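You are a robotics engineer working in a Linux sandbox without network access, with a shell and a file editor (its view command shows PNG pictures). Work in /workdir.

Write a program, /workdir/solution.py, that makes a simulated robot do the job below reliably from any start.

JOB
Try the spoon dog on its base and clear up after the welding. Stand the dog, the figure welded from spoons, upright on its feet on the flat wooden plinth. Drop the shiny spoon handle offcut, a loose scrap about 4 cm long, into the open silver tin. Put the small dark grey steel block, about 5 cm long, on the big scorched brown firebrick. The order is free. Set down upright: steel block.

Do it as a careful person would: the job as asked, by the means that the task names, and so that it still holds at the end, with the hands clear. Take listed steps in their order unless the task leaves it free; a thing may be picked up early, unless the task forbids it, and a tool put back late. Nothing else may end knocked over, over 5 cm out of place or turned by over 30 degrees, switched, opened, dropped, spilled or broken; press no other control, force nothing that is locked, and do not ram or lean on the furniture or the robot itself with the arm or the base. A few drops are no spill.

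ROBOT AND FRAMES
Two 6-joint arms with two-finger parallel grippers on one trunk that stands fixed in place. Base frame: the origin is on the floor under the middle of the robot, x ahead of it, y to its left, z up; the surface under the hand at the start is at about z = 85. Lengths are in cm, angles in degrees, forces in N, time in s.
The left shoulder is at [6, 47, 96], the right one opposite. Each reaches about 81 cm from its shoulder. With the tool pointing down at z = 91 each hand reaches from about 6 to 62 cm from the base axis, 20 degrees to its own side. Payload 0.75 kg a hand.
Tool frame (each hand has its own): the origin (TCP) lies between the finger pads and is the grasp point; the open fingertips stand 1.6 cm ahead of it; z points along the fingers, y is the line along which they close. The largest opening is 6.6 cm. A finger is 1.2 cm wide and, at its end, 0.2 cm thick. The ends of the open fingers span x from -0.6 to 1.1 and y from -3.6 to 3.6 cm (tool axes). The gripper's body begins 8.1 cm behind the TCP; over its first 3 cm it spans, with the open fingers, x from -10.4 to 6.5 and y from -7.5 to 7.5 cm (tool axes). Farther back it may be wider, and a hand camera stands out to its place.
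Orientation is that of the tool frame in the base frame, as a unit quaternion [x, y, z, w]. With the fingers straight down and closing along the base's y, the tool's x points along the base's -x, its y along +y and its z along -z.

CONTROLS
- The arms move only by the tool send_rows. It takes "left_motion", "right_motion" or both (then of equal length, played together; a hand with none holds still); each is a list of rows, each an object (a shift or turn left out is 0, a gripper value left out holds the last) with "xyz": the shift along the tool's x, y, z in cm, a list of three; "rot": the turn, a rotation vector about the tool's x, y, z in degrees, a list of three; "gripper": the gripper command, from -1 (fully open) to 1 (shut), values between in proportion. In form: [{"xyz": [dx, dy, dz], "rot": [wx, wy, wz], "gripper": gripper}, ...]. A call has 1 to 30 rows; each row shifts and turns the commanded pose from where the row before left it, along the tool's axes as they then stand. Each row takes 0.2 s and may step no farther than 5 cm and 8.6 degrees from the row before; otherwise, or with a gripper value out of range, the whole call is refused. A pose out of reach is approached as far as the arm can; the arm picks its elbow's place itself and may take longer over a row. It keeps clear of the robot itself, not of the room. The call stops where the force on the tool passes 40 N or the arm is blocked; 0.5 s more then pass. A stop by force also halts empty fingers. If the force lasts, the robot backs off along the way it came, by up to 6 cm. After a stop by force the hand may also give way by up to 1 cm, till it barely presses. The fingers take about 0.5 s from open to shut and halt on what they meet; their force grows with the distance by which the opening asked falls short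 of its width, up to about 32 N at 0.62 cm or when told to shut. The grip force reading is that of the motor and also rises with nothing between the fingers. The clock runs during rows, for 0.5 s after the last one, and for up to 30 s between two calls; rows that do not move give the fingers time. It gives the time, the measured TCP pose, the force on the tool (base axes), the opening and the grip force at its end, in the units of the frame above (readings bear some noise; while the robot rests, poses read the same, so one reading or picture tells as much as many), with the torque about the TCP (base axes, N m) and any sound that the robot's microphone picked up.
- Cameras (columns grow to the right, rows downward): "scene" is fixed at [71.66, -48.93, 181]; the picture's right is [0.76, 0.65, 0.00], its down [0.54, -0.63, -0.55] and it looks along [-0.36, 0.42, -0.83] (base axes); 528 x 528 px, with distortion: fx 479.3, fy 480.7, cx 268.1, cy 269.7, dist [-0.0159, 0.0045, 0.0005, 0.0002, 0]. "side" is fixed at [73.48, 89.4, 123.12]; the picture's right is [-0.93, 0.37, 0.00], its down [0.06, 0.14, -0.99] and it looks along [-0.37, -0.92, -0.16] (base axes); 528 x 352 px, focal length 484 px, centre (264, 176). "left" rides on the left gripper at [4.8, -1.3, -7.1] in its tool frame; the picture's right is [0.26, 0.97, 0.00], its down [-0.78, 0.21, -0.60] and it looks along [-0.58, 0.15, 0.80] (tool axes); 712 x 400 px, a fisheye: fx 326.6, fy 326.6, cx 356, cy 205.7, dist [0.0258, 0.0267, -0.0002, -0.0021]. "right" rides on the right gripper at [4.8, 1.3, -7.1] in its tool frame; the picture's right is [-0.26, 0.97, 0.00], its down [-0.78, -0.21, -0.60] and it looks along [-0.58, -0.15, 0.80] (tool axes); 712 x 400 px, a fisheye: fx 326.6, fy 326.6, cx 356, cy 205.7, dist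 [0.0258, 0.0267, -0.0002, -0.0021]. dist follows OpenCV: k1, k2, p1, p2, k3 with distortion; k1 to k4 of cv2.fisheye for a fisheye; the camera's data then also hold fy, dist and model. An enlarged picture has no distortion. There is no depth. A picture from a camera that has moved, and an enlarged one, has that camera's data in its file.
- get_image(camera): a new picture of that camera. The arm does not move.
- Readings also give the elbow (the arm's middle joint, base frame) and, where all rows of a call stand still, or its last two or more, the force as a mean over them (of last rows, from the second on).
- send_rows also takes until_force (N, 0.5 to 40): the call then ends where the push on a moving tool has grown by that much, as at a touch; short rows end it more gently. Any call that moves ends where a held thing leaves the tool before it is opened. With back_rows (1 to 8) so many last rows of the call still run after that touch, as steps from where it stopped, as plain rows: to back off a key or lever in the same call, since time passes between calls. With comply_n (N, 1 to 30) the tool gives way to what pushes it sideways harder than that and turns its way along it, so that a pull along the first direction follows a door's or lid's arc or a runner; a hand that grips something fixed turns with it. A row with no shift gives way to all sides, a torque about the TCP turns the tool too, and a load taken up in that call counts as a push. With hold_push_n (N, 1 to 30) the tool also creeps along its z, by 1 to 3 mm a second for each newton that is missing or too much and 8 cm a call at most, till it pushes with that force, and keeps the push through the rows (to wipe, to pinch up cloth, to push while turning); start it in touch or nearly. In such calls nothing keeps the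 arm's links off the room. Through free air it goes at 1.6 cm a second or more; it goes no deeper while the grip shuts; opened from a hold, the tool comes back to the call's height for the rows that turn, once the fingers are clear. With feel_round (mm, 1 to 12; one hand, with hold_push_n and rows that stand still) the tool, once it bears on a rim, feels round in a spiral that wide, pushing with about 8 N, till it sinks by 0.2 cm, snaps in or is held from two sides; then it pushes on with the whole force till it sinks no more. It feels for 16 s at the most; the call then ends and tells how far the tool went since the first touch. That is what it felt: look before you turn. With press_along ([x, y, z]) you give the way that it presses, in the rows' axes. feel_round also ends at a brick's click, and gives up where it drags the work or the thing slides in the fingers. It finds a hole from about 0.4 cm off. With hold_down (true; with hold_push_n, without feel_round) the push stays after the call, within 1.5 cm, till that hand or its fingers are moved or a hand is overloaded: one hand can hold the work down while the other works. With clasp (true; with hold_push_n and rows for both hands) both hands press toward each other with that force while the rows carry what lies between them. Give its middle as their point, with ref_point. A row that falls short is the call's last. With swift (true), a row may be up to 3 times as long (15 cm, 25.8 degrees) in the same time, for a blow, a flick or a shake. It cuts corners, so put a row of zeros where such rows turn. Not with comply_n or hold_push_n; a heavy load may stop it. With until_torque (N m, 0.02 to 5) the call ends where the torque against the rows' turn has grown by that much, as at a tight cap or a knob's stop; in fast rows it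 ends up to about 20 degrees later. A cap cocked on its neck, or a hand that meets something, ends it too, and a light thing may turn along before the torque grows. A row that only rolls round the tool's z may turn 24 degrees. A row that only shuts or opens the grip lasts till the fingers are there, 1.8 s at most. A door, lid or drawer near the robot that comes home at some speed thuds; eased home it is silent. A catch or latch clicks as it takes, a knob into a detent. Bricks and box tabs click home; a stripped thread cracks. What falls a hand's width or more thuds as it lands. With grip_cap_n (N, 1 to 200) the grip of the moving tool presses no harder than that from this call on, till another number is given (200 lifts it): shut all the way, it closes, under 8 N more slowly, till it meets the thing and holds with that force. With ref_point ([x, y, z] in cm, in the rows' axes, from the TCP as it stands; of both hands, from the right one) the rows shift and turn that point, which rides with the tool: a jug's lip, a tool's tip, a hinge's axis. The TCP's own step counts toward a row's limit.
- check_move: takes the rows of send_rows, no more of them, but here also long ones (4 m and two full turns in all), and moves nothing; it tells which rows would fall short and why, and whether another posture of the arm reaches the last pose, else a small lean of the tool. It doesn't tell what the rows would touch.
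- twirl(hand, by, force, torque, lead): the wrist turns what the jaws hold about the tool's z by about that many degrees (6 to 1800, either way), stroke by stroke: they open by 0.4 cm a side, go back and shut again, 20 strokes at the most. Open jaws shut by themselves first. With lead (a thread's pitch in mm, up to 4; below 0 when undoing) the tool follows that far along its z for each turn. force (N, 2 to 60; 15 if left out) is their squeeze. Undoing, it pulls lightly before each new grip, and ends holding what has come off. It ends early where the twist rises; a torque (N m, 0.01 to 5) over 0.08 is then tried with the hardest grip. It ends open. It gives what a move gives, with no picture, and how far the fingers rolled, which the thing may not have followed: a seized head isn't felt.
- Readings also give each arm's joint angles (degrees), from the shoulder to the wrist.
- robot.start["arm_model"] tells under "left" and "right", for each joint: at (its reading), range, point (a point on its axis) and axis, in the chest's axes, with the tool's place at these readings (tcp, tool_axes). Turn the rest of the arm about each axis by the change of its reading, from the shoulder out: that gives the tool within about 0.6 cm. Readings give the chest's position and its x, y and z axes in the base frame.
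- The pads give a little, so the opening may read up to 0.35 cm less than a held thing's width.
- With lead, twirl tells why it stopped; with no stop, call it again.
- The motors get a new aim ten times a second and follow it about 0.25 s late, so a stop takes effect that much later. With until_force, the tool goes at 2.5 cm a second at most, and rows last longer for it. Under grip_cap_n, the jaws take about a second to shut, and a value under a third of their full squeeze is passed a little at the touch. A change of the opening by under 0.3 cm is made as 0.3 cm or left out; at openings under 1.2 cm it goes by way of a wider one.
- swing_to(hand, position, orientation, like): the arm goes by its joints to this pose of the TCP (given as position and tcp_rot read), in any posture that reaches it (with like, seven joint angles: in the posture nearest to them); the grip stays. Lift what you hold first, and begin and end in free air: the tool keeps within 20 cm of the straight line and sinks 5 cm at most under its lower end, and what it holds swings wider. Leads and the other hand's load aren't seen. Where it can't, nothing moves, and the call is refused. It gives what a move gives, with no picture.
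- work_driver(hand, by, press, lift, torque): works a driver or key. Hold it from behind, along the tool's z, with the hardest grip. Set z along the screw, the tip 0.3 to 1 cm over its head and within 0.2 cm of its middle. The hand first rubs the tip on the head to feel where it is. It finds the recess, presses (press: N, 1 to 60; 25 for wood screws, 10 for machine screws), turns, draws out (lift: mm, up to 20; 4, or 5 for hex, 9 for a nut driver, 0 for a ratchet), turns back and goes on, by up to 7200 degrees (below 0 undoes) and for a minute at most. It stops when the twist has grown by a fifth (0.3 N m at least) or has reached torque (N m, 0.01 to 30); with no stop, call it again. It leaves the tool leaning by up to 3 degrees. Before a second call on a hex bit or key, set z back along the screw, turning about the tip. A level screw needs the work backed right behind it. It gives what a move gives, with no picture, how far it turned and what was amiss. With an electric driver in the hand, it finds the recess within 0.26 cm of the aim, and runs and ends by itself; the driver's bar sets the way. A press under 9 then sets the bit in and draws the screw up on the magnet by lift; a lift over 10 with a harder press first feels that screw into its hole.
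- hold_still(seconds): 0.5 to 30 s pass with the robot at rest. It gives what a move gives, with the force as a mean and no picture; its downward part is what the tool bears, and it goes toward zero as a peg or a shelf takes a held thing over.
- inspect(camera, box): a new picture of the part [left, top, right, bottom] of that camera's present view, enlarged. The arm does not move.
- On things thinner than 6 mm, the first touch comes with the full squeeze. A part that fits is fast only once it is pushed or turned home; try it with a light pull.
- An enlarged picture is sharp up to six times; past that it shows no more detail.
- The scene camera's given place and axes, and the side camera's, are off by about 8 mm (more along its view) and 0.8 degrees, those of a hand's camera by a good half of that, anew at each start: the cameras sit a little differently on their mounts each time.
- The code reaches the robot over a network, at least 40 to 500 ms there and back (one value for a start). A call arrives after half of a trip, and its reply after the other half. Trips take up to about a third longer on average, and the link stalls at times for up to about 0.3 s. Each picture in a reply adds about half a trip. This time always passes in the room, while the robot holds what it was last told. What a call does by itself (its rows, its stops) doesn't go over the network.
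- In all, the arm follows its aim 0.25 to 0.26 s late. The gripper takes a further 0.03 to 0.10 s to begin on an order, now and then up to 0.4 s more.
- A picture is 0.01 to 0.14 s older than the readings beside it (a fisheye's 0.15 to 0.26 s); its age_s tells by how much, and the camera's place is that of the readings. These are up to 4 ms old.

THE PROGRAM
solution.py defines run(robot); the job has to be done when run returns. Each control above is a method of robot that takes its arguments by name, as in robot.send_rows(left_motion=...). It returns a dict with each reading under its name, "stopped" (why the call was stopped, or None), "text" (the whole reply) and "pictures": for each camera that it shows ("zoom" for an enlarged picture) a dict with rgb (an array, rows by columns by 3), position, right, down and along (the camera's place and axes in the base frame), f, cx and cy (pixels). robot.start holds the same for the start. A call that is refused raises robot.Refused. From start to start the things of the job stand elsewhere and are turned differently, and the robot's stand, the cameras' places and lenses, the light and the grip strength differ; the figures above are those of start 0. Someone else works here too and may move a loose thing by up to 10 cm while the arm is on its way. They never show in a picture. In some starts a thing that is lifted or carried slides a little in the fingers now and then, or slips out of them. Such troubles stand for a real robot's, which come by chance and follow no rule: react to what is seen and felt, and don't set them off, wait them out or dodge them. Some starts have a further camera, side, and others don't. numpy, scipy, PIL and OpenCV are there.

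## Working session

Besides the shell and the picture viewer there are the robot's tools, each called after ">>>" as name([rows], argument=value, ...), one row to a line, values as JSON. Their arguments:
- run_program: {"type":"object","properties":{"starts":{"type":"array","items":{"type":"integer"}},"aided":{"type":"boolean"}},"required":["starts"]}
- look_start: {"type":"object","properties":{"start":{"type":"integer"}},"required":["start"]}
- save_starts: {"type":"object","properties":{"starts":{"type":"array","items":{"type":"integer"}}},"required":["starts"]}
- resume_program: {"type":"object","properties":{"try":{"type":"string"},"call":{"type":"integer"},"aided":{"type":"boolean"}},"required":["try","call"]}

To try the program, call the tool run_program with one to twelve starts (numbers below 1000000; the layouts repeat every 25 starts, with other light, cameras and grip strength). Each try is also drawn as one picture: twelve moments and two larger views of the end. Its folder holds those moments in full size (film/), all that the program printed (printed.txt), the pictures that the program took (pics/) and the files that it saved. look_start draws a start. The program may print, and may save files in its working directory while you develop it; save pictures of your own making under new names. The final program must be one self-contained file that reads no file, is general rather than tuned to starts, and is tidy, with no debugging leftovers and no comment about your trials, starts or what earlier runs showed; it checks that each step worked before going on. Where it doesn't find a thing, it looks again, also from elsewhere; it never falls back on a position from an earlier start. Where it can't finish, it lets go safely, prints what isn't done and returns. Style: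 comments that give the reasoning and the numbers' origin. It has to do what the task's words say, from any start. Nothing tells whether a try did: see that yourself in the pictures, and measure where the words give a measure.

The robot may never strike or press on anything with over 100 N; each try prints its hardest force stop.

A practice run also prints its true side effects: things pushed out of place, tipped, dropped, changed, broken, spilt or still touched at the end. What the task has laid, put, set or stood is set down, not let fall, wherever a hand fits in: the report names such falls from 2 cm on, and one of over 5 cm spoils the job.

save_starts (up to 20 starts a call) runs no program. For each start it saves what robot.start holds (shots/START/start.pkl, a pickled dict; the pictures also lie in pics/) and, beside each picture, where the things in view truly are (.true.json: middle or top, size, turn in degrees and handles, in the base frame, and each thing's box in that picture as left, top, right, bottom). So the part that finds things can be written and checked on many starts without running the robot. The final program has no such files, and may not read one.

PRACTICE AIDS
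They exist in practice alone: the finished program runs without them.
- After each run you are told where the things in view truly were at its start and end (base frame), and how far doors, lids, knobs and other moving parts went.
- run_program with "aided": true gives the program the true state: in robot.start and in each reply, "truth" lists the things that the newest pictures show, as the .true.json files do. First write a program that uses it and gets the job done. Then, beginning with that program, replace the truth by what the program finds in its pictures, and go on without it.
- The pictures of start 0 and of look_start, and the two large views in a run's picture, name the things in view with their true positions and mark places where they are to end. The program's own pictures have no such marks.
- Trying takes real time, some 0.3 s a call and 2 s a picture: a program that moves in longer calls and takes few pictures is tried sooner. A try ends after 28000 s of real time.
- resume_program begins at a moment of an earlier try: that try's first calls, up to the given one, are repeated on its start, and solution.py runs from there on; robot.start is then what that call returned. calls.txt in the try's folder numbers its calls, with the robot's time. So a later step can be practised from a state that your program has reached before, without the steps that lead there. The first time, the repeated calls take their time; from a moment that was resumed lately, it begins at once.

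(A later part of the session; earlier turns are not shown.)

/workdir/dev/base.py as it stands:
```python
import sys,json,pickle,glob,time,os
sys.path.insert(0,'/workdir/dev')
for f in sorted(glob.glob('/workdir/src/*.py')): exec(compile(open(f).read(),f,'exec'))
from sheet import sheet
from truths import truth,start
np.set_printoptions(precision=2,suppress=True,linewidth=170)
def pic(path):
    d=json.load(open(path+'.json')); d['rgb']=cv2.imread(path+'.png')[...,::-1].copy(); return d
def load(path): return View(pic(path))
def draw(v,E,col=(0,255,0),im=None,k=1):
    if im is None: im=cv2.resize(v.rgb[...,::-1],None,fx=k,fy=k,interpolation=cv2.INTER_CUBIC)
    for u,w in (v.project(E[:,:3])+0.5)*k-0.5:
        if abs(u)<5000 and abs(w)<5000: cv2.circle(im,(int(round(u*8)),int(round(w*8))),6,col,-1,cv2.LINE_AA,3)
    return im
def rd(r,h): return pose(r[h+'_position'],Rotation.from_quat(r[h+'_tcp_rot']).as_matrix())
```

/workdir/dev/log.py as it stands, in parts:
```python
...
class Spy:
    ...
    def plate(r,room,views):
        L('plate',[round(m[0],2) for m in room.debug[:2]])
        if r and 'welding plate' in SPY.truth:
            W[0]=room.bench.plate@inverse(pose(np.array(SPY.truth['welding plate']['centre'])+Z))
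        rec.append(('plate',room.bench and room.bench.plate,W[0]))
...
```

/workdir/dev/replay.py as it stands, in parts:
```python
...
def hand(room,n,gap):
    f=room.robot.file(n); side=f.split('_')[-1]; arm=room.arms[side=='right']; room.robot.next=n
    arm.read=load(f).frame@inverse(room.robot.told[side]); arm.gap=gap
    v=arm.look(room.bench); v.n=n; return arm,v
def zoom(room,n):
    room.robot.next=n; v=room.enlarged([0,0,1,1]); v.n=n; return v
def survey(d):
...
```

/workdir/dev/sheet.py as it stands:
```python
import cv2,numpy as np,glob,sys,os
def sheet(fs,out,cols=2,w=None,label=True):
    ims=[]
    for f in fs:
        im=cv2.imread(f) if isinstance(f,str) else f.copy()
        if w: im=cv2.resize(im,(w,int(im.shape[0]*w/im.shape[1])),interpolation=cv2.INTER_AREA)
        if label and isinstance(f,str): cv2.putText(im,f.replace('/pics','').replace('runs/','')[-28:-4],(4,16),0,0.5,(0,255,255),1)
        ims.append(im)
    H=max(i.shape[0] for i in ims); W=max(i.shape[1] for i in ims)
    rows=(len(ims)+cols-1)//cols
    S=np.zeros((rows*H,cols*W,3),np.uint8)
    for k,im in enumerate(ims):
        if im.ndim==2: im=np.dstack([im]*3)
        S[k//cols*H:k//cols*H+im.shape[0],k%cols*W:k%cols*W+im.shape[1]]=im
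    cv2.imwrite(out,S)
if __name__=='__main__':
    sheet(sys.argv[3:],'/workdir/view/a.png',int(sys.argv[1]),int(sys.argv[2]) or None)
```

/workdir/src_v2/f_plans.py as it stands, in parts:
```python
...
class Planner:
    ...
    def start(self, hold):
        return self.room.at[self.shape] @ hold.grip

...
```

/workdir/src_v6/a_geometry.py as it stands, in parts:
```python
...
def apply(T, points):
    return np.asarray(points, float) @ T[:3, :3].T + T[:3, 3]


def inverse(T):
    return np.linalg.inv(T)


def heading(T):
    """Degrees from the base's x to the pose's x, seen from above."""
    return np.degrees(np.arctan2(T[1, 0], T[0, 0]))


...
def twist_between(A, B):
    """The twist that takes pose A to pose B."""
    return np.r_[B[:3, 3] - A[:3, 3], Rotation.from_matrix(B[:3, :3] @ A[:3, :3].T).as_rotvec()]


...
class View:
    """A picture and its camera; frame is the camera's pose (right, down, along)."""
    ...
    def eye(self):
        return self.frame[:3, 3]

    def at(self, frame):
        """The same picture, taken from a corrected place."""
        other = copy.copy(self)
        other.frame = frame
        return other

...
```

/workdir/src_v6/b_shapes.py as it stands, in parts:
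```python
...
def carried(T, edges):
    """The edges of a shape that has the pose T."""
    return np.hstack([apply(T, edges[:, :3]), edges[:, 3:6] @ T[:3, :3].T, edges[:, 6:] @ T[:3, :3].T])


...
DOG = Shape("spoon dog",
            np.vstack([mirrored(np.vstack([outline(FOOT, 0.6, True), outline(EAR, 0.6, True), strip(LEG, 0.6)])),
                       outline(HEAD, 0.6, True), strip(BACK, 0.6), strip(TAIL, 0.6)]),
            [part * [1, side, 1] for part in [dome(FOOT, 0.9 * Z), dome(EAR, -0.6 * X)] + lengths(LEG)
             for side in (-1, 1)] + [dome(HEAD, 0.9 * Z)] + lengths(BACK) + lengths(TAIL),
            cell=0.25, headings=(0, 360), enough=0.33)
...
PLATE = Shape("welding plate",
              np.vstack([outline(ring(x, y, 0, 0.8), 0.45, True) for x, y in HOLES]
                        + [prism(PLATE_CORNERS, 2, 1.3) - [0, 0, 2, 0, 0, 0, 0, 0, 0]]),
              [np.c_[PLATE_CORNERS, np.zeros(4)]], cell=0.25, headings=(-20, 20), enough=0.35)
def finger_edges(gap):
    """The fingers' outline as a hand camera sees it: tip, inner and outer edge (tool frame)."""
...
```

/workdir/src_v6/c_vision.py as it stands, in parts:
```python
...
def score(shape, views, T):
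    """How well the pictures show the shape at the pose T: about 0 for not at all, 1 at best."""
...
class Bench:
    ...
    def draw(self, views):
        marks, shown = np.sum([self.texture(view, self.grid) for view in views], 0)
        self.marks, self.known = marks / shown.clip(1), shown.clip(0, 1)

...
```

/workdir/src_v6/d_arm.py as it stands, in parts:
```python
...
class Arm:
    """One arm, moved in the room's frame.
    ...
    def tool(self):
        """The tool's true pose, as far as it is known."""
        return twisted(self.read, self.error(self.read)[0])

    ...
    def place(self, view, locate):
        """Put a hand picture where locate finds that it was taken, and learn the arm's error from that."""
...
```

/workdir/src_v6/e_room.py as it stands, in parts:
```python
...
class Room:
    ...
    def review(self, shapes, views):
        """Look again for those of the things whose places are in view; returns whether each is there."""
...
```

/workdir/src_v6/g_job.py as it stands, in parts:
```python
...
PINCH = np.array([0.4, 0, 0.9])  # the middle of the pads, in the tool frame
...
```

```bash
cd /workdir; cat dev/replay.py; ls runs/052_start1032/pics | head -40 | grep png | tr '\n' ' '; cat src/c_vision.py
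```

```text
# vision-only replay of an unlogged run from its pictures
from base import *
S0=start(0)
class Fake:
    def __init__(s,d):
        s.d='/workdir/runs/'+d+'/pics/'
        s.files=sorted(f[:-4] for f in glob.glob(s.d+'*.png') if not os.path.basename(f).startswith('000'))
        s.told={h:inverse(rd(S0,h))@View(S0['pictures'][h]).frame for h in('left','right')}
        s.start={'pictures':{k:pic(s.d+'000_'+k) for k in('scene','left','right')}}
        for h in('left','right'):
            T=View(s.start['pictures'][h]).frame@inverse(s.told[h])
            s.start.update({h+'_position':T[:3,3],h+'_tcp_rot':Rotation.from_matrix(T[:3,:3]).as_quat(),h+'_finger_gap':6.59,h+'_grip_force':0})
    def file(s,n): return [f for f in s.files if int(os.path.basename(f)[:3])==n][0]
    def get_image(s,camera): return {'pictures':{camera:pic(s.file(s.next))}}
    def inspect(s,camera,box): return {'pictures':{'zoom':pic(s.file(s.next))}}
def hand(room,n,gap):
    f=room.robot.file(n); side=f.split('_')[-1]; arm=room.arms[side=='right']; room.robot.next=n
    arm.read=load(f).frame@inverse(room.robot.told[side]); arm.gap=gap
    v=arm.look(room.bench); v.n=n; return arm,v
def zoom(room,n):
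    room.robot.next=n; v=room.enlarged([0,0,1,1]); v.n=n; return v
def survey(d):
    R=Fake(d); room=Room(R); nums=[(int(os.path.basename(f)[:3]),f.split('_')[-1]) for f in R.files]
    k=[i for i,(n,t) in enumerate(nums) if t!='zoom'][0]
    for a in room.arms: a.read=a.home
    views=room.find_plate([zoom(room,n) for n,_ in nums[:k]])
    for shape, floor in ((TIN, BENCH), (DOG, PLATE_TOP), (PLINTH, PLATE_TOP), (BRICK, PLATE_TOP)): room.seek(shape, views, floors=[floor])
    room.bench.draw([view.without(room.parts(room.at)) for view in views])
    for n,_ in nums[k:k+2]: views.append(hand(room,n,6.59)[1])
    room.arms[1].read=room.arms[1].home
    for shape in (BLOCK,OFFCUT): room.seek(shape,views,floors=[PLATE_TOP])
    return room,nums[k+2:]
def crops(items,S=400,C=4,k0=1.5):
    ims=[]
    for v,shape,T,label in items:
        im=v.rgb[...,::-1].copy(); im[v.open==0]=(im[v.open==0]*.7+np.array([0,0,50])).astype(np.uint8)
        E=carried(T,shape.edges); E=E[faces(v,E)]; uv=v.project(E[:,:3]); u=uv.clip(0,v.open.shape[::-1]); c=(u.min(0)+u.max(0))/2; rad=max(20,np.ptp(u,axis=0).max()*(k0 if shape.small else .6)); k=S/(2*rad)
        M=np.array([[k,0,S/2-k*c[0]],[0,k,S/2-k*c[1]]]); im=cv2.warpAffine(im,M,(S,S),flags=cv2.INTER_CUBIC)
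        for u in uv@M[:,:2].T+M[:,2]: cv2.circle(im,tuple(u.astype(int)),1,(0,255,0),-1)
        cv2.putText(im,f'{label} {score(shape,[v],T):.2f}',(4,16),0,.5,(0,255,255),1); ims.append(im)
    while len(ims)%C: ims.append(ims[0]*0)
    cv2.imwrite('../view/a.png',np.vstack([np.hstack(ims[i:i+C]) for i in range(0,len(ims),C)]))
000_left.png 000_right.png 000_scene.png 000_side.png 003_zoom.png 004_zoom.png 005_zoom.png 006_zoom.png 008_zoom.png 009_zoom.png 012_right.png 016_left.png 022_left.png 023_zoom.png 026_left.png 027_zoom.png 029_left.png 030_zoom.png 038_left.png 039_zoom.png 

# -------------------------------------------------------------------- vision


def faces(view, edges):
    """Which edges belong to a face that is turned toward the camera."""
    return ((view.eye - edges[:, :3]) * edges[:, 6:]).sum(1) >= 0


def fit_edges(scene, guess, spread, reach, finest=0.06):
    """Adjust the numbers x until the model edges lie on edges in the pictures.

    scene(x) gives pairs of a view and edges. The edge strength is sampled across each
    model edge, up to reach cm away, and a narrowing window picks what counts, so that
    glints and shadows pull little. spread says how far x may be from the guess.
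    """
    guess, spread = np.asarray(guess, float), np.asarray(spread, float)
    x = guess.copy()
    for span in np.geomspace(reach, max(4 * finest, reach / 4), 3):
        across = np.linspace(-span, span, 41 if span < 0.6 else 61)
        nudged = [scene(x + 1e-3 * e) for e in np.eye(len(x))]
        slopes, strengths = [], []
        for k, (view, edges) in enumerate(scene(x)):
            uv = view.project(edges[:, :3])
            along = unit(view.project(edges[:, :3] + 0.01 * edges[:, 3:6]) - uv)
            normal = along[:, ::-1] * [-1, 1]
            per_cm = view.focal[0] / np.linalg.norm(edges[:, :3] - view.eye, axis=1)
            slopes.append(np.stack([((n[k][0].project(n[k][1][:, :3]) - uv) * normal).sum(1) / per_cm / 1e-3
                                    for n in nudged], 1))
            spots = uv[:, None] + normal[:, None] * (across * per_cm[:, None])[..., None]
            step = sum(view.sample(view.tone, spots + (a * along + normal)[:, None])
                       - view.sample(view.tone, spots + (a * along - normal)[:, None]) for a in (-2, 0, 2))
            step = np.linalg.norm(step, axis=-1) / 3
            # A step of 0.12 (12 %) stands clear of grain and mottle; more adds little.
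            strength = step ** 2 / (step ** 2 + 0.12 ** 2) * np.sqrt(step + 0.05)
            strengths.append(strength * view.shows(spots) * faces(view, edges)[:, None])
        J, strength, change = np.vstack(slopes), np.vstack(strengths), np.zeros(len(x))
        for width in np.geomspace(span / 2, max(finest, span / 8), 12):
            window = np.exp(-0.5 * ((across - (J @ change)[:, None]) / width) ** 2)
            pull = window * strength
            support = pull.sum(1) / window.sum(1).clip(1e-6)
            aim = (pull * across).sum(1) / pull.sum(1).clip(1e-9)
            weight = support / (support + 0.03) / (2 * width) ** 2
            change = np.linalg.solve(J.T @ (J * weight[:, None]) + np.diag(spread ** -2.0),
                                     J.T @ (weight * aim) + (guess - x) / spread ** 2)
        x = x + change
    return x


def edge_field(tone, faint=0.12):
    """Edge strength (0 to 1) as a complex number at twice the angle of the edge's normal."""
    slope = cv2.Sobel(tone, cv2.CV_32F, 1, 0, scale=0.25) + 1j * cv2.Sobel(tone, cv2.CV_32F, 0, 1, scale=0.25)
    square = (slope * slope).sum(2)
    return (square / (np.abs(square) + faint ** 2)).astype(np.complex64)


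def quality(name, tone):
    """How dark, how warm or how busy with edges a picture is at each pixel."""
    if name == "dark":
        return -tone[..., 0]
    if name == "warm":
        return np.ascontiguousarray(tone[..., 1])
    return cv2.GaussianBlur(np.abs(edge_field(tone, 0.25)), (0, 0), 1.5)


def search(shape, views, floor, spots, count):
    """The likeliest poses of a shape that stands at height floor, on one of the spots.

    The pictures are redrawn as seen from straight above at each height at which the
    shape has level edges; there every place and heading can be scored by shifting.
    The spots are points 1 cm apart.
    """
    cell, low = shape.cell, spots[:, :2].min(0) - 0.5
    pad = int((shape.radius + 3) / cell)
    size = ((spots[:, :2].max(0) + 0.5 - low) / cell).astype(int) + 1
    xs, ys = (low[k] + cell * np.arange(-pad, size[k] + pad) for k in (0, 1))
    grid = np.stack(np.broadcast_arrays(xs, ys[:, None], floor), -1)

    near = cKDTree(spots[:, :2]).query(grid[..., :2], p=np.inf, distance_upper_bound=0.6)[0] < 1

    def from_above(z, measure):
        total, weight = 0, np.zeros(grid.shape[:2], np.float32)
        for view in views:
            uv = view.project(grid + z * Z)
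            shown = cv2.erode(view.shows(uv).astype(np.uint8), np.ones((3, 3))) > 0
            if shown.any():
                values = measure(view.sample(view.tone, uv))
                if not np.iscomplexobj(values):  # each camera has its own brightness and cast
                    values = values - np.median(values[shown & near] if (shown & near).any() else values[shown])
                total, weight = total + values * shown, weight + shown
        return total / np.maximum(weight, 1)

    def gathered(fields, points):
        total = np.zeros(size[::-1], np.float32)
        for field, (i, j) in zip(fields, np.round(points[:, :2] / cell).astype(int) + pad):
            total += field[j:j + size[1], i:i + size[0]]
        return total / len(points)

    # One map for each height and each of eight directions tells how well an edge would fit there.
    edges = shape.edges[np.abs(shape.edges[:, 5]) < 0.65]  # those within 40 degrees of level
    levels = np.round(edges[:, 2] / (2.5 * cell))
    responses = {}
    for level in set(levels):
        field = from_above(edges[levels == level, 2].mean(), edge_field)
        responses[level] = [cv2.GaussianBlur(-(field * np.exp(-1j * k * np.pi / 4)).real.astype(np.float32),
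                                             (0, 0), 0.8) for k in range(8)]
    if shape.cue:
        name, contrast, lowest, _ = shape.cue
        # A solid covers its own footprint at every height; beside it, one height shows past it.
        cover = np.tanh(np.minimum(*(from_above(z, lambda tone: quality(name, tone))
                                     for z in (lowest, shape.height))) / contrast)
        inner, outer = (border(shape.footprint, 0, k * cell, 6 * cell) for k in (-3, 4))

    best, best_turn = np.full(size[::-1], -1.0), np.zeros(size[::-1])
    sight = views[-1].eye - spots.mean(0)
    for angle in np.arange(*shape.headings, np.degrees(2 * cell / shape.radius)):
        T = pose(axes=turn(Z, angle))
        E = carried(T, edges)
        shown = E[:, 6:] @ sight >= 0
        ways = np.round(np.arctan2(E[:, 4], E[:, 3]) * 8 / np.pi).astype(int) % 8
        score = gathered([responses[level][k] for level, k in zip(levels[shown], ways[shown])], E[shown])
        if shape.cue:
            score += 0.7 * (gathered([cover] * len(inner), apply(T, inner))
                            - gathered([cover] * len(outer), apply(T, outer)))
        if shape.small:  # a long edge matches as well one length farther along, either way
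            along = np.round(2 * shape.radius / cell * T[1::-1, 0]).astype(int)
            score -= np.minimum(np.roll(score, along, (0, 1)), np.roll(score, -along, (0, 1))).clip(0)
        best_turn[score > best] = angle
        best = np.maximum(best, score)
    best[~near[pad:-pad, pad:-pad]] = -2
    found = []
    for _ in range(count):
        j, i = np.unravel_index(best.argmax(), best.shape)
        found.append(pose((low[0] + i * cell, low[1] + j * cell, floor), turn(Z, best_turn[j, i])))
        # The next has to lie elsewhere. The brick's long sides match again only 2 cm (6 cells) along.
        cv2.circle(best, (int(i), int(j)), 4 if shape is BRICK else 8, -2.0, -1)
    return found


def score(shape, views, T):
    """How well the pictures show the shape at the pose T: about 0 for not at all, 1 at best."""
    edges, total, seen = carried(T, shape.edges), 0.0, 0.0
    for view in views:
        uv = view.project(edges[:, :3])
        shown = view.shows(uv) & faces(view, edges)
        if shown.sum() < 5:
            continue
        # The picture is judged at about the coarseness of the shape's own grid.
        per_cell = shape.cell * view.focal[0] / np.linalg.norm(T[:3, 3] - view.eye)
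        shrink = 2 ** min(0, np.round(3 * np.log2(1.5 / per_cell)) / 3)
        if shrink not in view.shrunk:
            tone = cv2.resize(view.tone, None, fx=shrink, fy=shrink, interpolation=cv2.INTER_AREA)
            view.shrunk[shrink] = tone, edge_field(tone)[..., None].view(np.float32)
        tone, field = view.shrunk[shrink]

        def agreement(E):
            at = view.project(E[..., :3])
            along = unit(view.project(E[..., :3] + 0.01 * E[..., 3:6]) - at) @ [1, 1j]
            return -(view.sample(field, (at + 0.5) * shrink - 0.5) @ [1, 1j] * along.conj() ** 2).real

        value = agreement(edges)[shown].mean()
        if shape.cue:  # compare a rim just inside the outline with one just outside
            name, contrast, lowest, weight = shape.cue
            corners = shape.parts[0][shape.parts[0][:, 2] >= lowest]
            hull = cv2.convexHull(view.project(apply(T, corners)).astype(np.float32))[:, 0]
            rims = [border(hull, 0, k * per_cell, 2 * per_cell)[:, :2] for k in (-2, 5)]
            rims = [rim[view.shows(rim)] for rim in rims]
            if all(len(rim) for rim in rims):
                on, off = (view.sample(quality(name, tone), (rim + 0.5) * shrink - 0.5) for rim in rims)
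                value = (value + weight * np.tanh(2 * (on[:, None] - off) / contrast).mean()) / (1 + weight)
        if shape.small:  # an edge that runs on past the ends, by more than stains do (0.3), counts against it
            runs = np.array([carried(T, run) for run in shape.beyond])
            ends = (agreement(runs) * view.shows(view.project(runs[..., :3]))).mean(1).reshape(2, -1).max(1)
            value -= 0.5 * (ends - 0.3).clip(0).mean()
        share = shown.sum() / faces(view, edges).sum()
        total, seen = total + value * share, seen + share
    return total / max(seen, 0.7)  # what is mostly hidden cannot score in full


def settle(shape, views, T, spread=(1, 1, 0.03, 1e-3, 1e-3, 0.2), reach=None):
    """The pose near T that fits the pictures best; by default the thing stays level."""
    x = fit_edges(lambda x: [(view, carried(twisted(T, x), shape.edges)) for view in views],
                  np.zeros(6), spread, reach or 3 * shape.cell)
    return twisted(T, x)


def fit_plate(views):
    """The plate's best score, the change of the camera's pose that it takes, and the plate's pose."""
    anywhere = filled(rectangle(45, 120) + [42, 0], PLATE_TOP, 1.0)
    plinth = search(PLINTH, views, PLATE_TOP, anywhere, 1)[0]
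    clear = [view.without([apply(plinth, PLINTH.parts[0])]) for view in views]
    # The holes repeat along the plate; that it carries the plinth tells which is which.
    spots = anywhere[depth_in(PLATE_CORNERS + plinth[:2, 3], anywhere) > 1.5]
    holes = PLATE.edges[np.hypot(*(np.abs(PLATE.edges[:, None, :2] - HOLES)).T).min(0) < 0.9]
    # A camera that sits 2 cm higher or lower than it is said to sees the plate 1.2 cm shorter or longer.
    guesses = [(rise, shifted(T, rise * Z)) for rise in (0, -2, 2)
               for T in search(PLATE, clear, PLATE_TOP - rise, spots, 4)]
    matches = []
    for rise, guess in guesses:
        def corrected(x):
            change = twisted(guess, np.r_[0, 0, x[:3], 0]) @ inverse(guess)
            return change, twisted(guess, np.r_[x[3:5], 0, 0, 0, x[5]])

        def scene(x, edges):
            change, plate = corrected(x)
            return [(view.at(change @ view.frame), carried(plate, edges)) for view in clear]

        spread = [1.5, 0.015, 0.015, 2, 2, 0.05]  # the camera's height and lean; the plate's place and heading
        x = np.r_[rise, np.zeros(5)]
        x = fit_edges(lambda x: scene(x, np.vstack([holes, PLATE.edges[::3]])), x, spread, 1.2, 0.15)
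        x = fit_edges(lambda x: scene(x, np.vstack([holes, PLATE.edges[::6]])), x, spread, 0.5)
        change, plate = corrected(x)
        matches.append((score(PLATE, [view.at(change @ view.frame) for view in clear], plate), change, plate))
    return max(matches, key=lambda match: match[0])


def locate_by(shape, T, view, mount, tool, doubt):
    """The tool's true pose and its covariance, from a shape that stands at T; or None."""
    edges, root = carried(T, shape.edges), np.linalg.cholesky(doubt)

    def camera(x):
        return view.at(twisted(tool, root @ x) @ mount)

    def merit(x):  # x counts in standard deviations; of two like fits the nearer one wins
        return score(shape, [camera(x)], T) - 0.003 * x @ x

    def fitted(x, reach):
        return fit_edges(lambda x: [(camera(x), edges)], x, np.ones(6), reach)

    guesses = sorted(np.random.default_rng(0).normal(size=(400, 6)), key=merit)[-8:] + [np.zeros(6)]
    x = fitted(max((fitted(guess, 1.0) for guess in guesses), key=merit), 0.5)
    if score(shape, [camera(x)], T) < 0.7 * shape.enough:
        return None
    return twisted(tool, root @ x), np.diag([0.15] * 3 + [0.02] * 3) ** 2  # as well as T itself is known


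class Bench:
    """The welding plate and the bench round it, as a map of their stains and scratches.

    The fixed camera draws the map. Matching a hand picture with it tells where that
    hand really is, which the motors' readings do only to a centimetre and some degrees.
    """

    CELL = 0.1

    def __init__(self, plate):
        self.plate = plate
        self.corners = apply(plate, PLATE.parts[0])
        self.rear = self.corners[:, 0].min() - 0.5  # the bench ends just behind the plate
        self.low = np.array([self.rear, plate[1, 3] - 55])
        xs, ys = (self.low[k] + np.arange(0, extent, self.CELL) for k, extent in enumerate((62, 110)))
        self.grid = np.stack(np.broadcast_arrays(xs, ys[:, None], 0.0), -1)
        self.grid[..., 2] = self.height(self.grid)
        self.marks = self.known = None

    def height(self, points):
        return np.where(depth_in(self.corners, points) > 0, PLATE_TOP, BENCH)

    def hooks(self, spots, rest):
        """Poses of a hooked rest all round those holes that lie among the spots."""
        holes = apply(self.plate, np.c_[HOLES, np.zeros(len(HOLES))])
        out = pose(1.2 * np.sign(rest.frame[2, 0]) * X)  # from the hole to the middle of what shows
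        return [pose(hole, turn(Z, angle)) @ out for hole in holes for angle in range(0, 360, 15)
                if (np.linalg.norm(spots - hole, axis=1) < 1.5).any()]

    def texture(self, view, grid):
        """Marks between 1 and 6 mm in size as seen from above, and where they are seen."""
        uv = view.project(grid)
        shown = view.shows(uv).astype(np.float32)
        grey = view.sample(view.tone, uv)[..., 0] * shown
        fine, coarse = (cv2.GaussianBlur(grey, (0, 0), s) / cv2.GaussianBlur(shown, (0, 0), s).clip(1e-3)
                        for s in (0.8, 6))
        return np.tanh((fine - coarse) / 0.12) * shown, shown

    def draw(self, views):
        marks, shown = np.sum([self.texture(view, self.grid) for view in views], 0)
        self.marks, self.known = marks / shown.clip(1), shown.clip(0, 1)

    def matches(self, view, half, reach):
        """Points of the map, the pixels at which the view shows them, and how alike they look."""
        h, r = int(half / self.CELL), int(reach / self.CELL)
        foot = ((view.eye[:2] - self.low) / self.CELL).astype(int)
        span = int(min(1.6 * (view.eye[2] - PLATE_TOP) + 8, 45) / self.CELL)  # beyond, the view is too flat
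        window = tuple(slice(max(0, c - span), max(1, c + span)) for c in foot[::-1])
        grid, marks, known = self.grid[window], self.marks[window], self.known[window]
        seen, shown = (np.pad(a, r) for a in self.texture(view, grid))
        seen += np.random.default_rng(0).normal(0, 0.01, seen.shape).astype(np.float32)  # no flat patch may match
        found = []
        for i in range(h, marks.shape[0] - h, h):
            for j in range(h, marks.shape[1] - h, h):
                patch = np.s_[i - h:i + h + 1, j - h:j + h + 1]
                area = np.s_[i - h:i + h + 2 * r + 1, j - h:j + h + 2 * r + 1]
                if known[patch].mean() < 0.75 or shown[area].mean() < 0.5:
                    continue
                m = cv2.matchTemplate(seen[area], marks[patch], cv2.TM_CCOEFF_NORMED)
                _, top, _, (u, v) = cv2.minMaxLoc(m)
                if top > 0.35 and 0 < u < 2 * r and 0 < v < 2 * r:  # a parabola puts the peak between cells
                    shift = [at - r + (b - a) / (4 * top - 2 * a - 2 * b + 1e-9)
                             for at, a, b in ((u, m[v, u - 1], m[v, u + 1]), (v, m[v - 1, u], m[v + 1, u]))]
                    found.append(np.r_[grid[i, j], grid[i, j] + np.r_[shift, 0] * self.CELL, top])
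        found = np.array(found).reshape(-1, 7)
        return found[:, :3], view.project(found[:, 3:6]), found[:, 6]

    def locate(self, view, mount, tool, doubt):
        """The tool's true pose and its covariance, from a guess with covariance doubt; or None."""
        def camera(x):
            return view.at(twisted(tool, x) @ mount)

        x, prior, dice = np.zeros(6), np.linalg.inv(doubt), np.random.default_rng(0)
        # From coarse to fine; at first as wide as four times the doubt, at the bench 25 cm away.
        wide = np.clip(4 * np.sqrt(doubt[0, 0] + doubt[1, 1] + 25 ** 2 * np.trace(doubt[3:, 3:])), 2, 7)
        for half, reach, slack in ((2.0, wide, 0.4), (1.6, 1.5, 0.2), (1.3, 0.6, 0.1)):
            points, pixels, alike = self.matches(camera(x), half, reach)
            if len(points) < 8:
                return None
            per_cm = view.focal[0] / np.linalg.norm(points - camera(x).eye, axis=1, keepdims=True)

            def misses(x):
                miss = (camera(x).project(points) - pixels) / per_cm
                return miss, np.stack([((camera(x + 1e-4 * e).project(points) - pixels) / per_cm - miss) / 1e-4
                                       for e in np.eye(6)], -1)

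            if reach == wide:  # many matches are wrong at first: try threes, keep the one most agree with
                miss, J = misses(x)
                trials = []
                for _ in range(500):
                    three = dice.choice(len(points), 3, replace=False, p=alike ** 3 / (alike ** 3).sum())
                    A = J[three].reshape(6, 6) / 0.25
                    trials.append(np.linalg.solve(A.T @ A + prior, -A.T @ miss[three].ravel() / 0.25))
                x = max(trials, key=lambda d: alike @ np.exp(-((miss + J @ d) ** 2).sum(1) / (2 * slack ** 2))
                        - 0.1 * d @ prior @ d)
            for _ in range(8):
                miss, J = misses(x)
                weight = (alike / (1 + (miss ** 2).sum(1) / slack ** 2) / slack) ** 2
                H = np.einsum("n,nai,naj->ij", weight, J, J) + prior
                x = x - np.linalg.solve(H, np.einsum("n,nai,na->i", weight, J, miss) + prior @ x)
        agreeing = (np.linalg.norm(miss, axis=1) < 1.5 * slack).sum()  # by chance, few come within 1.5 mm
        self.debug = agreeing, len(points)
        return (twisted(tool, x), np.linalg.inv(H)) if agreeing >= max(12, 0.4 * len(points)) else None
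```

```bash
cd /workdir/dev && cat > q58.py <<'EOF'
from replay import *
room,rest=survey('052_start1032')
print('plate',room.bench.plate[:3,3],heading(room.bench.plate))
print('corr',twist_between(np.eye(4),room.correction)[3:]*57.3, (room.correction@room.overview.frame-room.overview.frame)[:3,3])
for s,T in room.at.items(): print(s.name,T[:3,3],round(heading(T)))
for a in room.arms:
    told=room.robot.told[a.side]
    print(a.side,'mount',twist_between(told,a.mount)[:3],np.degrees(twist_between(told,a.mount)[3:]),'foot',a.foot,'bias',a.bias,a.located)
ims=[]
for a in room.arms:
    v=View(room.robot.start['pictures'][a.side]).at(a.mount)
    ims.append(draw(v,finger_edges(6.59)))
cv2.imwrite('../view/a.png',np.vstack(ims))
print(rest[:30])
EOF
python3 q58.py; sed -n 200,300p ../src/b_shapes.py
```

```text
plate [45.27  3.85 87.  ] 0.36921559688003397
corr [ 0.5  -0.29 -0.  ] [-0.6  -1.04 -0.15]
tin [71.31 14.66 85.  ] 2
spoon dog [50.05  6.85 87.  ] 29
plinth [ 48.68 -11.97  86.99] 2
firebrick [48.2  25.97 87.  ] 0
steel block [32.19  4.13 87.  ] 97
offcut [36.59 27.83 87.01] -106
left mount [-0.61  0.2   0.08] [-0.09  0.01 -0.59] foot [ 7.62 45.5  96.14] bias [ 1.06  0.24 -0.83 -0.23  1.54 -3.73] True
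right mount [-0.45 -0.34  0.25] [-0.02  0.16  0.07] foot [  8.46 -48.28  96.05] bias [-1.22 -0.32  0.04  4.05  1.25 -1.3 ] True
[(22, 'left'), (23, 'zoom'), (26, 'left'), (27, 'zoom'), (29, 'left'), (30, 'zoom'), (38, 'left'), (39, 'zoom'), (46, 'zoom'), (47, 'zoom'), (48, 'zoom'), (49, 'zoom'), (50, 'zoom'), (51, 'zoom'), (54, 'left'), (57, 'left'), (60, 'left'), (63, 'left'), (66, 'left'), (69, 'left'), (73, 'right'), (79, 'left'), (80, 'zoom'), (84, 'left'), (85, 'zoom'), (88, 'left'), (89, 'zoom'), (95, 'left'), (96, 'zoom'), (100, 'left')]
    OFFCUT.may_lie(way_down)
for way_down in ((0.47, 0, -0.88), (-0.47, 0, -0.88)):  # or hooked by its crown, with one end down a hole
    OFFCUT.may_lie(way_down, sunk=1.8)
BLOCK.may_lie(Y, slab(BLOCK.name, rectangle(5, 2.4), 2, BLOCK.cell, BLOCK.headings, BLOCK.enough, BLOCK.cue))

TIN_RADIUS, TIN_HEIGHT = 5.0, 11.5
TIN = Shape("tin", outline(ring(0, 0, TIN_HEIGHT, TIN_RADIUS - 0.1), 0.6, True),
            [np.vstack([ring(0, 0, z, TIN_RADIUS)[::3] for z in (0, TIN_HEIGHT)])],
            cell=0.25, headings=(0, 1), enough=0.55)

# The plate's frame lies in its top. It has eight bolt holes and lies about square to the robot.
PLATE_CORNERS = rectangle(30.9, 57.4)
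HOLES = [(x, y) for x in (-13.95, 13.8) for y in (-23.33, -8.0, 6.5, 20.6)]
PLATE = Shape("welding plate",
              np.vstack([outline(ring(x, y, 0, 0.8), 0.45, True) for x, y in HOLES]
                        + [prism(PLATE_CORNERS, 2, 1.3) - [0, 0, 2, 0, 0, 0, 0, 0, 0]]),
              [np.c_[PLATE_CORNERS, np.zeros(4)]], cell=0.25, headings=(-20, 20), enough=0.35)


def finger_edges(gap):
    """The fingers' outline as a hand camera sees it: tip, inner and outer edge (tool frame)."""
    one = np.vstack([outline([(0.88, 0, 1.62), (-0.08, 0, 1.62)], 0.14),
                     outline([(-0.08, 0, 1.62), (-1.76, 0.46, -3)], 0.2),
                     outline([(0.88, 0.2, 1.62), (1.6, 1.75, -2)], 0.17)])
    one[:, 1] += gap / 2
    return mirrored(one)


def finger_parts(gap):
    """Each finger as two convex parts, a wedge and the knuckle on its camera side."""
    wedge = [(x, y, 1.62) for x in (-0.08, 0.88) for y in (0, 0.2)]
    wedge += [(x, y, -7) for x in (-3.2, 2.6) for y in (0.85, 3.9)]
    knuckle = np.vstack([oval((1.0, y, -5.4), (3.45, y, -5.4), (0, 0, 1.25))[::6] for y in (0.65, 2.8)])
    knuckle = np.vstack([knuckle, [(1.9, 0.55, -3.6), (1.9, 2.6, -3.6)]])
    return [(part + gap / 2 * Y) * [1, side, 1] for part in (np.array(wedge), knuckle) for side in (-1, 1)]
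```

View /workdir/view/a.png

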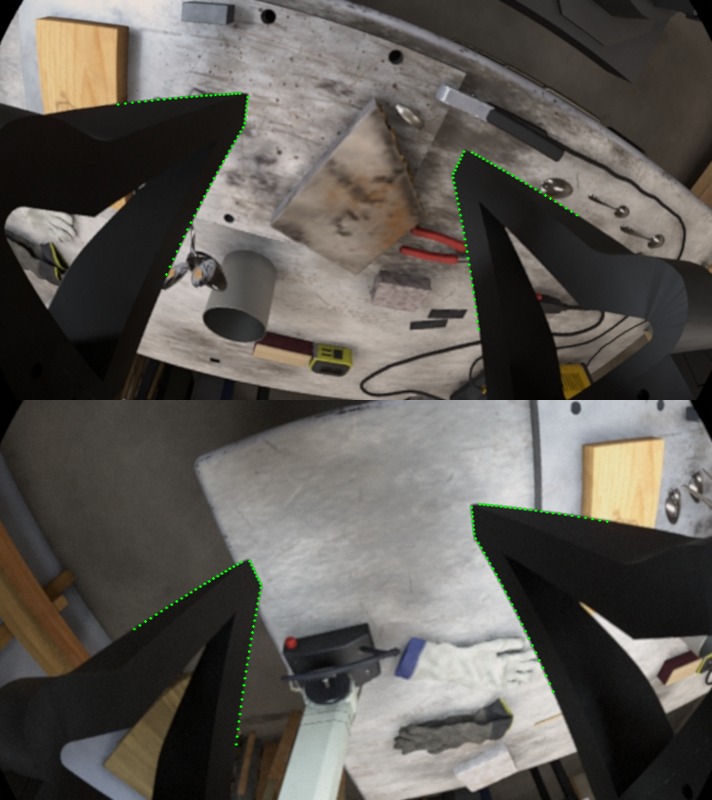

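```bash
cd /workdir/dev && sed -n 1,34p ../runs/052_start1032/calls.txt | tr '\n' ';'; cat > q59.py <<'EOF'
from replay import *
room,rest=survey('052_start1032')
ims=[]
for n,z,gap in ((22,23,3.6),(26,27,3.6),(29,30,3.6),(38,39,3.6)):
    arm,v=hand(room,n,gap); g,f=arm.debug
    c=zoom(room,z)
    print(n,'located',arm.located,room.bench.debug,'shift',twist_between(g,f[0])[:3] if f else None,'tool',arm.tool[:3,3],'read',arm.read[:3,3])
    if not arm.located:
        room.review([DOG],[c]); v=arm.place(v,partial(locate_by,DOG,room.at[DOG])); g,f=arm.debug
        print('   by dog',twist_between(g,f[0]) if f else None,arm.tool[:3,3])
    print('   pinch in dog frame',apply(inverse(room.at[DOG])@arm.tool,PINCH),'score',score(DOG,[v],room.at[DOG]),score(DOG,[c],room.at[DOG]))
    im=draw(v,carried(room.at[DOG],DOG.edges)); im=draw(v,finger_edges(gap),(0,0,255),im)
    im=draw(v,carried(room.bench.plate,PLATE.edges),(255,255,0),im)
    iz=draw(c,carried(room.at[DOG],DOG.edges)); iz=draw(c,carried(arm.tool,finger_edges(gap)),(0,0,255),iz)
    ims.append(np.hstack([im,cv2.resize(iz,(400,400),interpolation=cv2.INTER_AREA)]))
cv2.imwrite('../view/a.png',np.vstack(ims[:4]))
EOF
python3 q59.py
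```

```text
1 2.5 s send_rows;2 4.1 s send_rows;3 4.3 s inspect;4 4.7 s inspect;5 5.0 s inspect;6 5.3 s inspect;7 5.7 s inspect;8 6.0 s inspect;9 20.4 s send_rows;10 20.6 s get_image;11 26.1 s send_rows;12 29.7 s send_rows;13 29.9 s get_image;14 61.7 s send_rows;15 69.1 s send_rows;16 70.9 s send_rows;17 71.1 s get_image;18 71.6 s inspect;19 77.1 s send_rows;20 77.3 s get_image;21 77.8 s inspect;22 81.7 s send_rows;23 81.9 s get_image;24 82.4 s inspect;25 84.6 s send_rows;26 86.4 s send_rows;27 89.3 s send_rows;28 91.8 s send_rows;29 93.3 s send_rows;30 93.6 s get_image;31 94.1 s inspect;32 97.2 s send_rows;33 100.1 s send_rows;34 107.3 s send_rows;22 located False (np.int64(283), 375) shift None tool [42.21 12.18 97.69] read [40.42 13.57 97.09]
   by dog [-0.57  0.05 -0.44 -0.04  0.02  0.03] [41.68 12.24 97.27]
   pinch in dog frame [-3.83  8.21 10.1 ] score 0.5504453550035489 0.5498595054210269
26 located False (np.int64(283), 375) shift None tool [47.89  8.4  96.19] read [46.62  9.63 96.05]
   by dog [ 0.15  0.39  0.09  0.01 -0.01 -0.02] [48.01  8.67 96.25]
   pinch in dog frame [-0.02  2.    9.15] score 0.3936215823349833 0.47447366196281326
29 located False (np.int64(283), 375) shift None tool [51.25  6.83 96.69] read [49.88  7.79 96.52]
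   by dog [ 0.03  0.19  0.01  0.01  0.   -0.  ] [51.28  6.94 96.69]
   pinch in dog frame [ 1.95 -1.14  9.59] score 0.27713013264981773 0.42039339945327386
38 located True (np.int64(48), 54) shift [0.12 0.19 0.16] tool [45.06 10.38 99.56] read [43.68 11.39 99.26]
   pinch in dog frame [-1.73  4.94 12.45] score -0.006029358064749849 -0.008044117116905046
```

View /workdir/view/a.png

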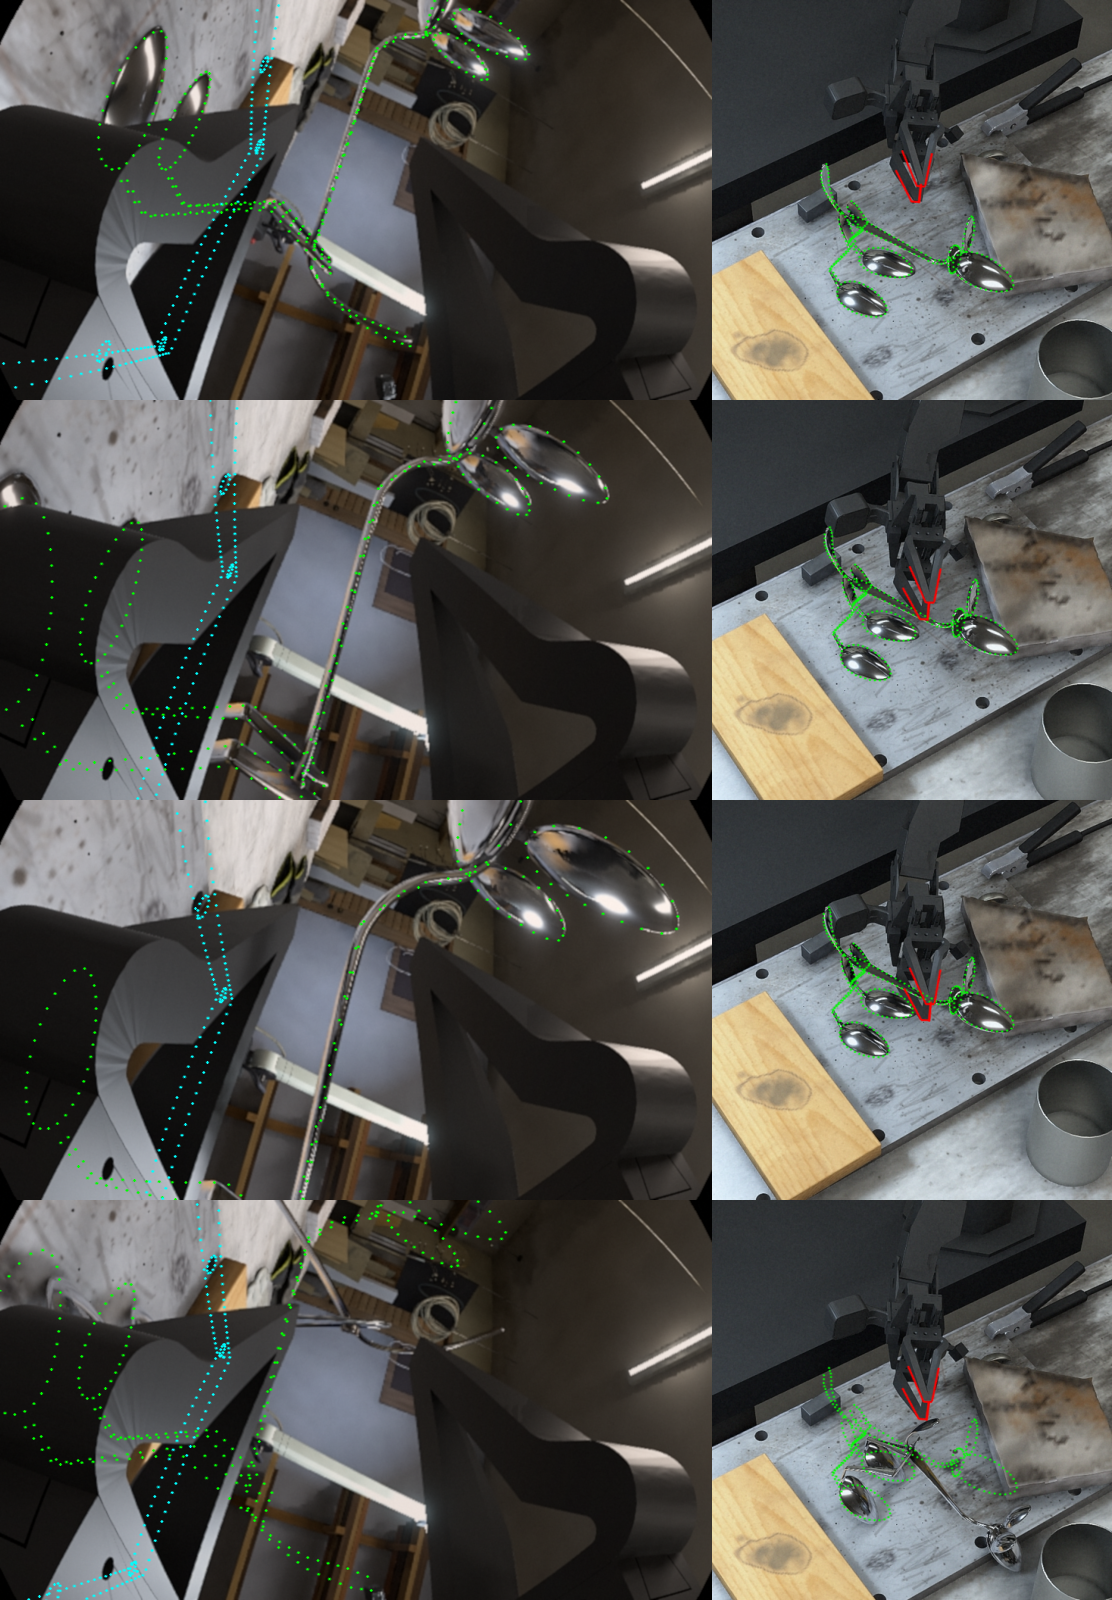

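>>> save_starts(starts=[1032,1025])

```text
shots/1032: start.pkl, pics/000_scene.true.json, pics/000_right.true.json, pics/000_left.true.json, pics/000_side.true.json
shots/1025: start.pkl, pics/000_scene.true.json, pics/000_right.true.json, pics/000_left.true.json, pics/000_side.true.json
```

```bash
cd /workdir/dev && cat truths.py; cat > q60.py <<'EOF'
from base import *
class F:
    def __init__(s,st): s.start=st
for n in (0,1,2,1025,1032):
    st=start(n)
    for h in ('left','right'):
        told=inverse(rd(st,h))@View(st['pictures'][h]).frame; a=Arm(F(st),h); x=twist_between(told,a.mount)
        p=st['pictures'][h]
        print(n,h,'told',told[:3,3],told[:3,2],'f',round(p['f'],1),round(p['cx'],1),round(p['cy'],1),'fit',x[:3],np.degrees(x[3:]),'gap',a.gap)
EOF
python3 q60.py
```

```text
import json,pickle,glob,os
import numpy as np
def truth(s):
    out={}
    for c in ['scene','right','left','side']:
        f=f'/workdir/shots/{s}/pics/000_{c}.true.json'
        if os.path.exists(f):
            for t in json.load(open(f))['things']:
                out.setdefault(t['name'],t)
    return out
def start(s): return pickle.load(open(f'/workdir/shots/{s}/start.pkl','rb'))
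if __name__=='__main__':
    for name in ['spoon dog','wooden plinth','spoon handle offcut','quench tin','steel block','scorched firebrick','welding plate','earth clamp lever']:
        print(name)
        for s in range(27):
            t=truth(s).get(name)
            if t: print('  ',s,t['centre'],t.get('size'),t.get('yaw'),t.get('tilt'),t.get('foot_top_z'))
            else: print('  ',s,None)
    for s in range(40):
        d=start(s); print(s,d['left_position'],d['right_position'],d['pictures']['scene']['position'],list(d['pictures']), d['chest position'])
0 left told [ 4.78 -1.26 -7.17] [-0.58  0.15  0.8 ] f 326.6 356.0 205.7 fit [ 1.04  0.44 -0.27] [-0.02  0.16 -0.13] gap 6.59
0 right told [ 4.8   1.29 -7.  ] [-0.58 -0.15  0.8 ] f 326.6 356.0 205.7 fit [0.01 0.53 0.24] [-0.05  0.14 -0.01] gap 6.59
1 left told [ 4.81 -1.24 -7.18] [-0.58  0.15  0.8 ] f 326.6 356.0 205.7 fit [ 0.44  0.09 -0.01] [-0.27  0.03  0.06] gap 6.61
1 right told [ 4.59  1.27 -6.69] [-0.58 -0.15  0.8 ] f 326.6 356.0 205.7 fit [ 0.9   0.34 -1.29] [-0.05  0.05  0.06] gap 6.61
2 left told [ 4.77 -1.25 -7.19] [-0.58  0.15  0.8 ] f 326.6 356.0 205.7 fit [ 0.2  -0.47  0.76] [0.02 0.24 0.16] gap 6.59
2 right told [ 4.78  1.3  -7.02] [-0.58 -0.15  0.8 ] f 326.6 356.0 205.7 fit [ 0.14 -0.02  0.03] [ 0.15  0.04 -0.24] gap 6.59
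1025 left told [ 4.75 -1.26 -7.17] [-0.58  0.15  0.8 ] f 326.6 356.0 205.7 fit [-0.16  0.06  0.11] [-0.03  0.08 -0.08] gap 6.6
1025 right told [ 4.78  1.31 -7.01] [-0.58 -0.15  0.8 ] f 326.6 356.0 205.7 fit [ 0.26 -0.06 -0.32] [-0.05  0.15  0.15] gap 6.6
1032 left told [ 5.1  -1.36 -6.98] [-0.58  0.15  0.8 ] f 326.6 356.0 205.7 fit [-0.11  0.59  1.9 ] [ 0.03  0.09 -0.08] gap 6.6
1032 right told [ 4.85  1.28 -7.04] [-0.58 -0.15  0.8 ] f 326.6 356.0 205.7 fit [-0.49 -0.31  0.28] [-0.03  0.14  0.01] gap 6.6
```

>>> save_starts(starts=[2000,2001,2002,2003,2004,2005,2006,2007,2008,2009,2010,2011,2012,2013,2014,2015,2016,2017,2018,2019])

```text
shots/2000: start.pkl, pics/000_scene.true.json, pics/000_right.true.json, pics/000_left.true.json, pics/000_side.true.json
shots/2001: start.pkl, pics/000_scene.true.json, pics/000_right.true.json, pics/000_left.true.json, pics/000_side.true.json
shots/2002: start.pkl, pics/000_scene.true.json, pics/000_right.true.json, pics/000_left.true.json, pics/000_side.true.json
shots/2003: start.pkl, pics/000_scene.true.json, pics/000_right.true.json, pics/000_left.true.json, pics/000_side.true.json
shots/2004: start.pkl, pics/000_scene.true.json, pics/000_right.true.json, pics/000_left.true.json, pics/000_side.true.json
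shots/2005: start.pkl, pics/000_scene.true.json, pics/000_right.true.json, pics/000_left.true.json, pics/000_side.true.json
shots/2006: start.pkl, pics/000_scene.true.json, pics/000_right.true.json, pics/000_left.true.json, pics/000_side.true.json
shots/2007: start.pkl, pics/000_scene.true.json, pics/000_right.true.json, pics/000_left.true.json, pics/000_side.true.json
shots/2008: start.pkl, pics/000_scene.true.json, pics/000_right.true.json, pics/000_left.true.json, pics/000_side.true.json
shots/2009: start.pkl, pics/000_scene.true.json, pics/000_right.true.json, pics/000_left.true.json, pics/000_side.true.json
shots/2010: start.pkl, pics/000_scene.true.json, pics/000_right.true.json, pics/000_left.true.json, pics/000_side.true.json
shots/2011: start.pkl, pics/000_scene.true.json, pics/000_right.true.json, pics/000_left.true.json, pics/000_side.true.json
shots/2012: start.pkl, pics/000_scene.true.json, pics/000_right.true.json, pics/000_left.true.json, pics/000_side.true.json
shots/2013: start.pkl, pics/000_scene.true.json, pics/000_right.true.json, pics/000_left.true.json, pics/000_side.true.json
shots/2014: start.pkl, pics/000_scene.true.json, pics/000_right.true.json, pics/000_left.true.json, pics/000_side.true.json
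shots/2015: start.pkl, pics/000_scene.true.json, pics/000_right.true.json, pics/000_left.true.json, pics/000_side.true.json
shots/2016: start.pkl, pics/000_scene.true.json, pics/000_right.true.json, pics/000_left.true.json, pics/000_side.true.json
shots/2017: start.pkl, pics/000_scene.true.json, pics/000_right.true.json, pics/000_left.true.json, pics/000_side.true.json
shots/2018: start.pkl, pics/000_scene.true.json, pics/000_right.true.json, pics/000_left.true.json, pics/000_side.true.json
shots/2019: start.pkl, pics/000_scene.true.json, pics/000_right.true.json, pics/000_left.true.json, pics/000_side.true.json
```

>>> save_starts(starts=[2020,2021,2022,2023,2024,2025,2026,2027,2028,2029,2030,2031,2032,2033,2034,2035,2036,2037,2038,2039])

```text
shots/2020: start.pkl, pics/000_scene.true.json, pics/000_right.true.json, pics/000_left.true.json, pics/000_side.true.json
shots/2021: start.pkl, pics/000_scene.true.json, pics/000_right.true.json, pics/000_left.true.json, pics/000_side.true.json
shots/2022: start.pkl, pics/000_scene.true.json, pics/000_right.true.json, pics/000_left.true.json, pics/000_side.true.json
shots/2023: start.pkl, pics/000_scene.true.json, pics/000_right.true.json, pics/000_left.true.json, pics/000_side.true.json
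shots/2024: start.pkl, pics/000_scene.true.json, pics/000_right.true.json, pics/000_left.true.json, pics/000_side.true.json
shots/2025: start.pkl, pics/000_scene.true.json, pics/000_right.true.json, pics/000_left.true.json, pics/000_side.true.json
shots/2026: start.pkl, pics/000_scene.true.json, pics/000_right.true.json, pics/000_left.true.json, pics/000_side.true.json
shots/2027: start.pkl, pics/000_scene.true.json, pics/000_right.true.json, pics/000_left.true.json, pics/000_side.true.json
shots/2028: start.pkl, pics/000_scene.true.json, pics/000_right.true.json, pics/000_left.true.json, pics/000_side.true.json
shots/2029: start.pkl, pics/000_scene.true.json, pics/000_right.true.json, pics/000_left.true.json, pics/000_side.true.json
shots/2030: start.pkl, pics/000_scene.true.json, pics/000_right.true.json, pics/000_left.true.json, pics/000_side.true.json
shots/2031: start.pkl, pics/000_scene.true.json, pics/000_right.true.json, pics/000_left.true.json, pics/000_side.true.json
shots/2032: start.pkl, pics/000_scene.true.json, pics/000_right.true.json, pics/000_left.true.json, pics/000_side.true.json
shots/2033: start.pkl, pics/000_scene.true.json, pics/000_right.true.json, pics/000_left.true.json, pics/000_side.true.json
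shots/2034: start.pkl, pics/000_scene.true.json, pics/000_right.true.json, pics/000_left.true.json, pics/000_side.true.json
shots/2035: start.pkl, pics/000_scene.true.json, pics/000_right.true.json, pics/000_left.true.json, pics/000_side.true.json
shots/2036: start.pkl, pics/000_scene.true.json, pics/000_right.true.json, pics/000_left.true.json, pics/000_side.true.json
shots/2037: start.pkl, pics/000_scene.true.json, pics/000_right.true.json, pics/000_left.true.json, pics/000_side.true.json
shots/2038: start.pkl, pics/000_scene.true.json, pics/000_right.true.json, pics/000_left.true.json, pics/000_side.true.json
shots/2039: start.pkl, pics/000_scene.true.json, pics/000_right.true.json, pics/000_left.true.json, pics/000_side.true.json
```

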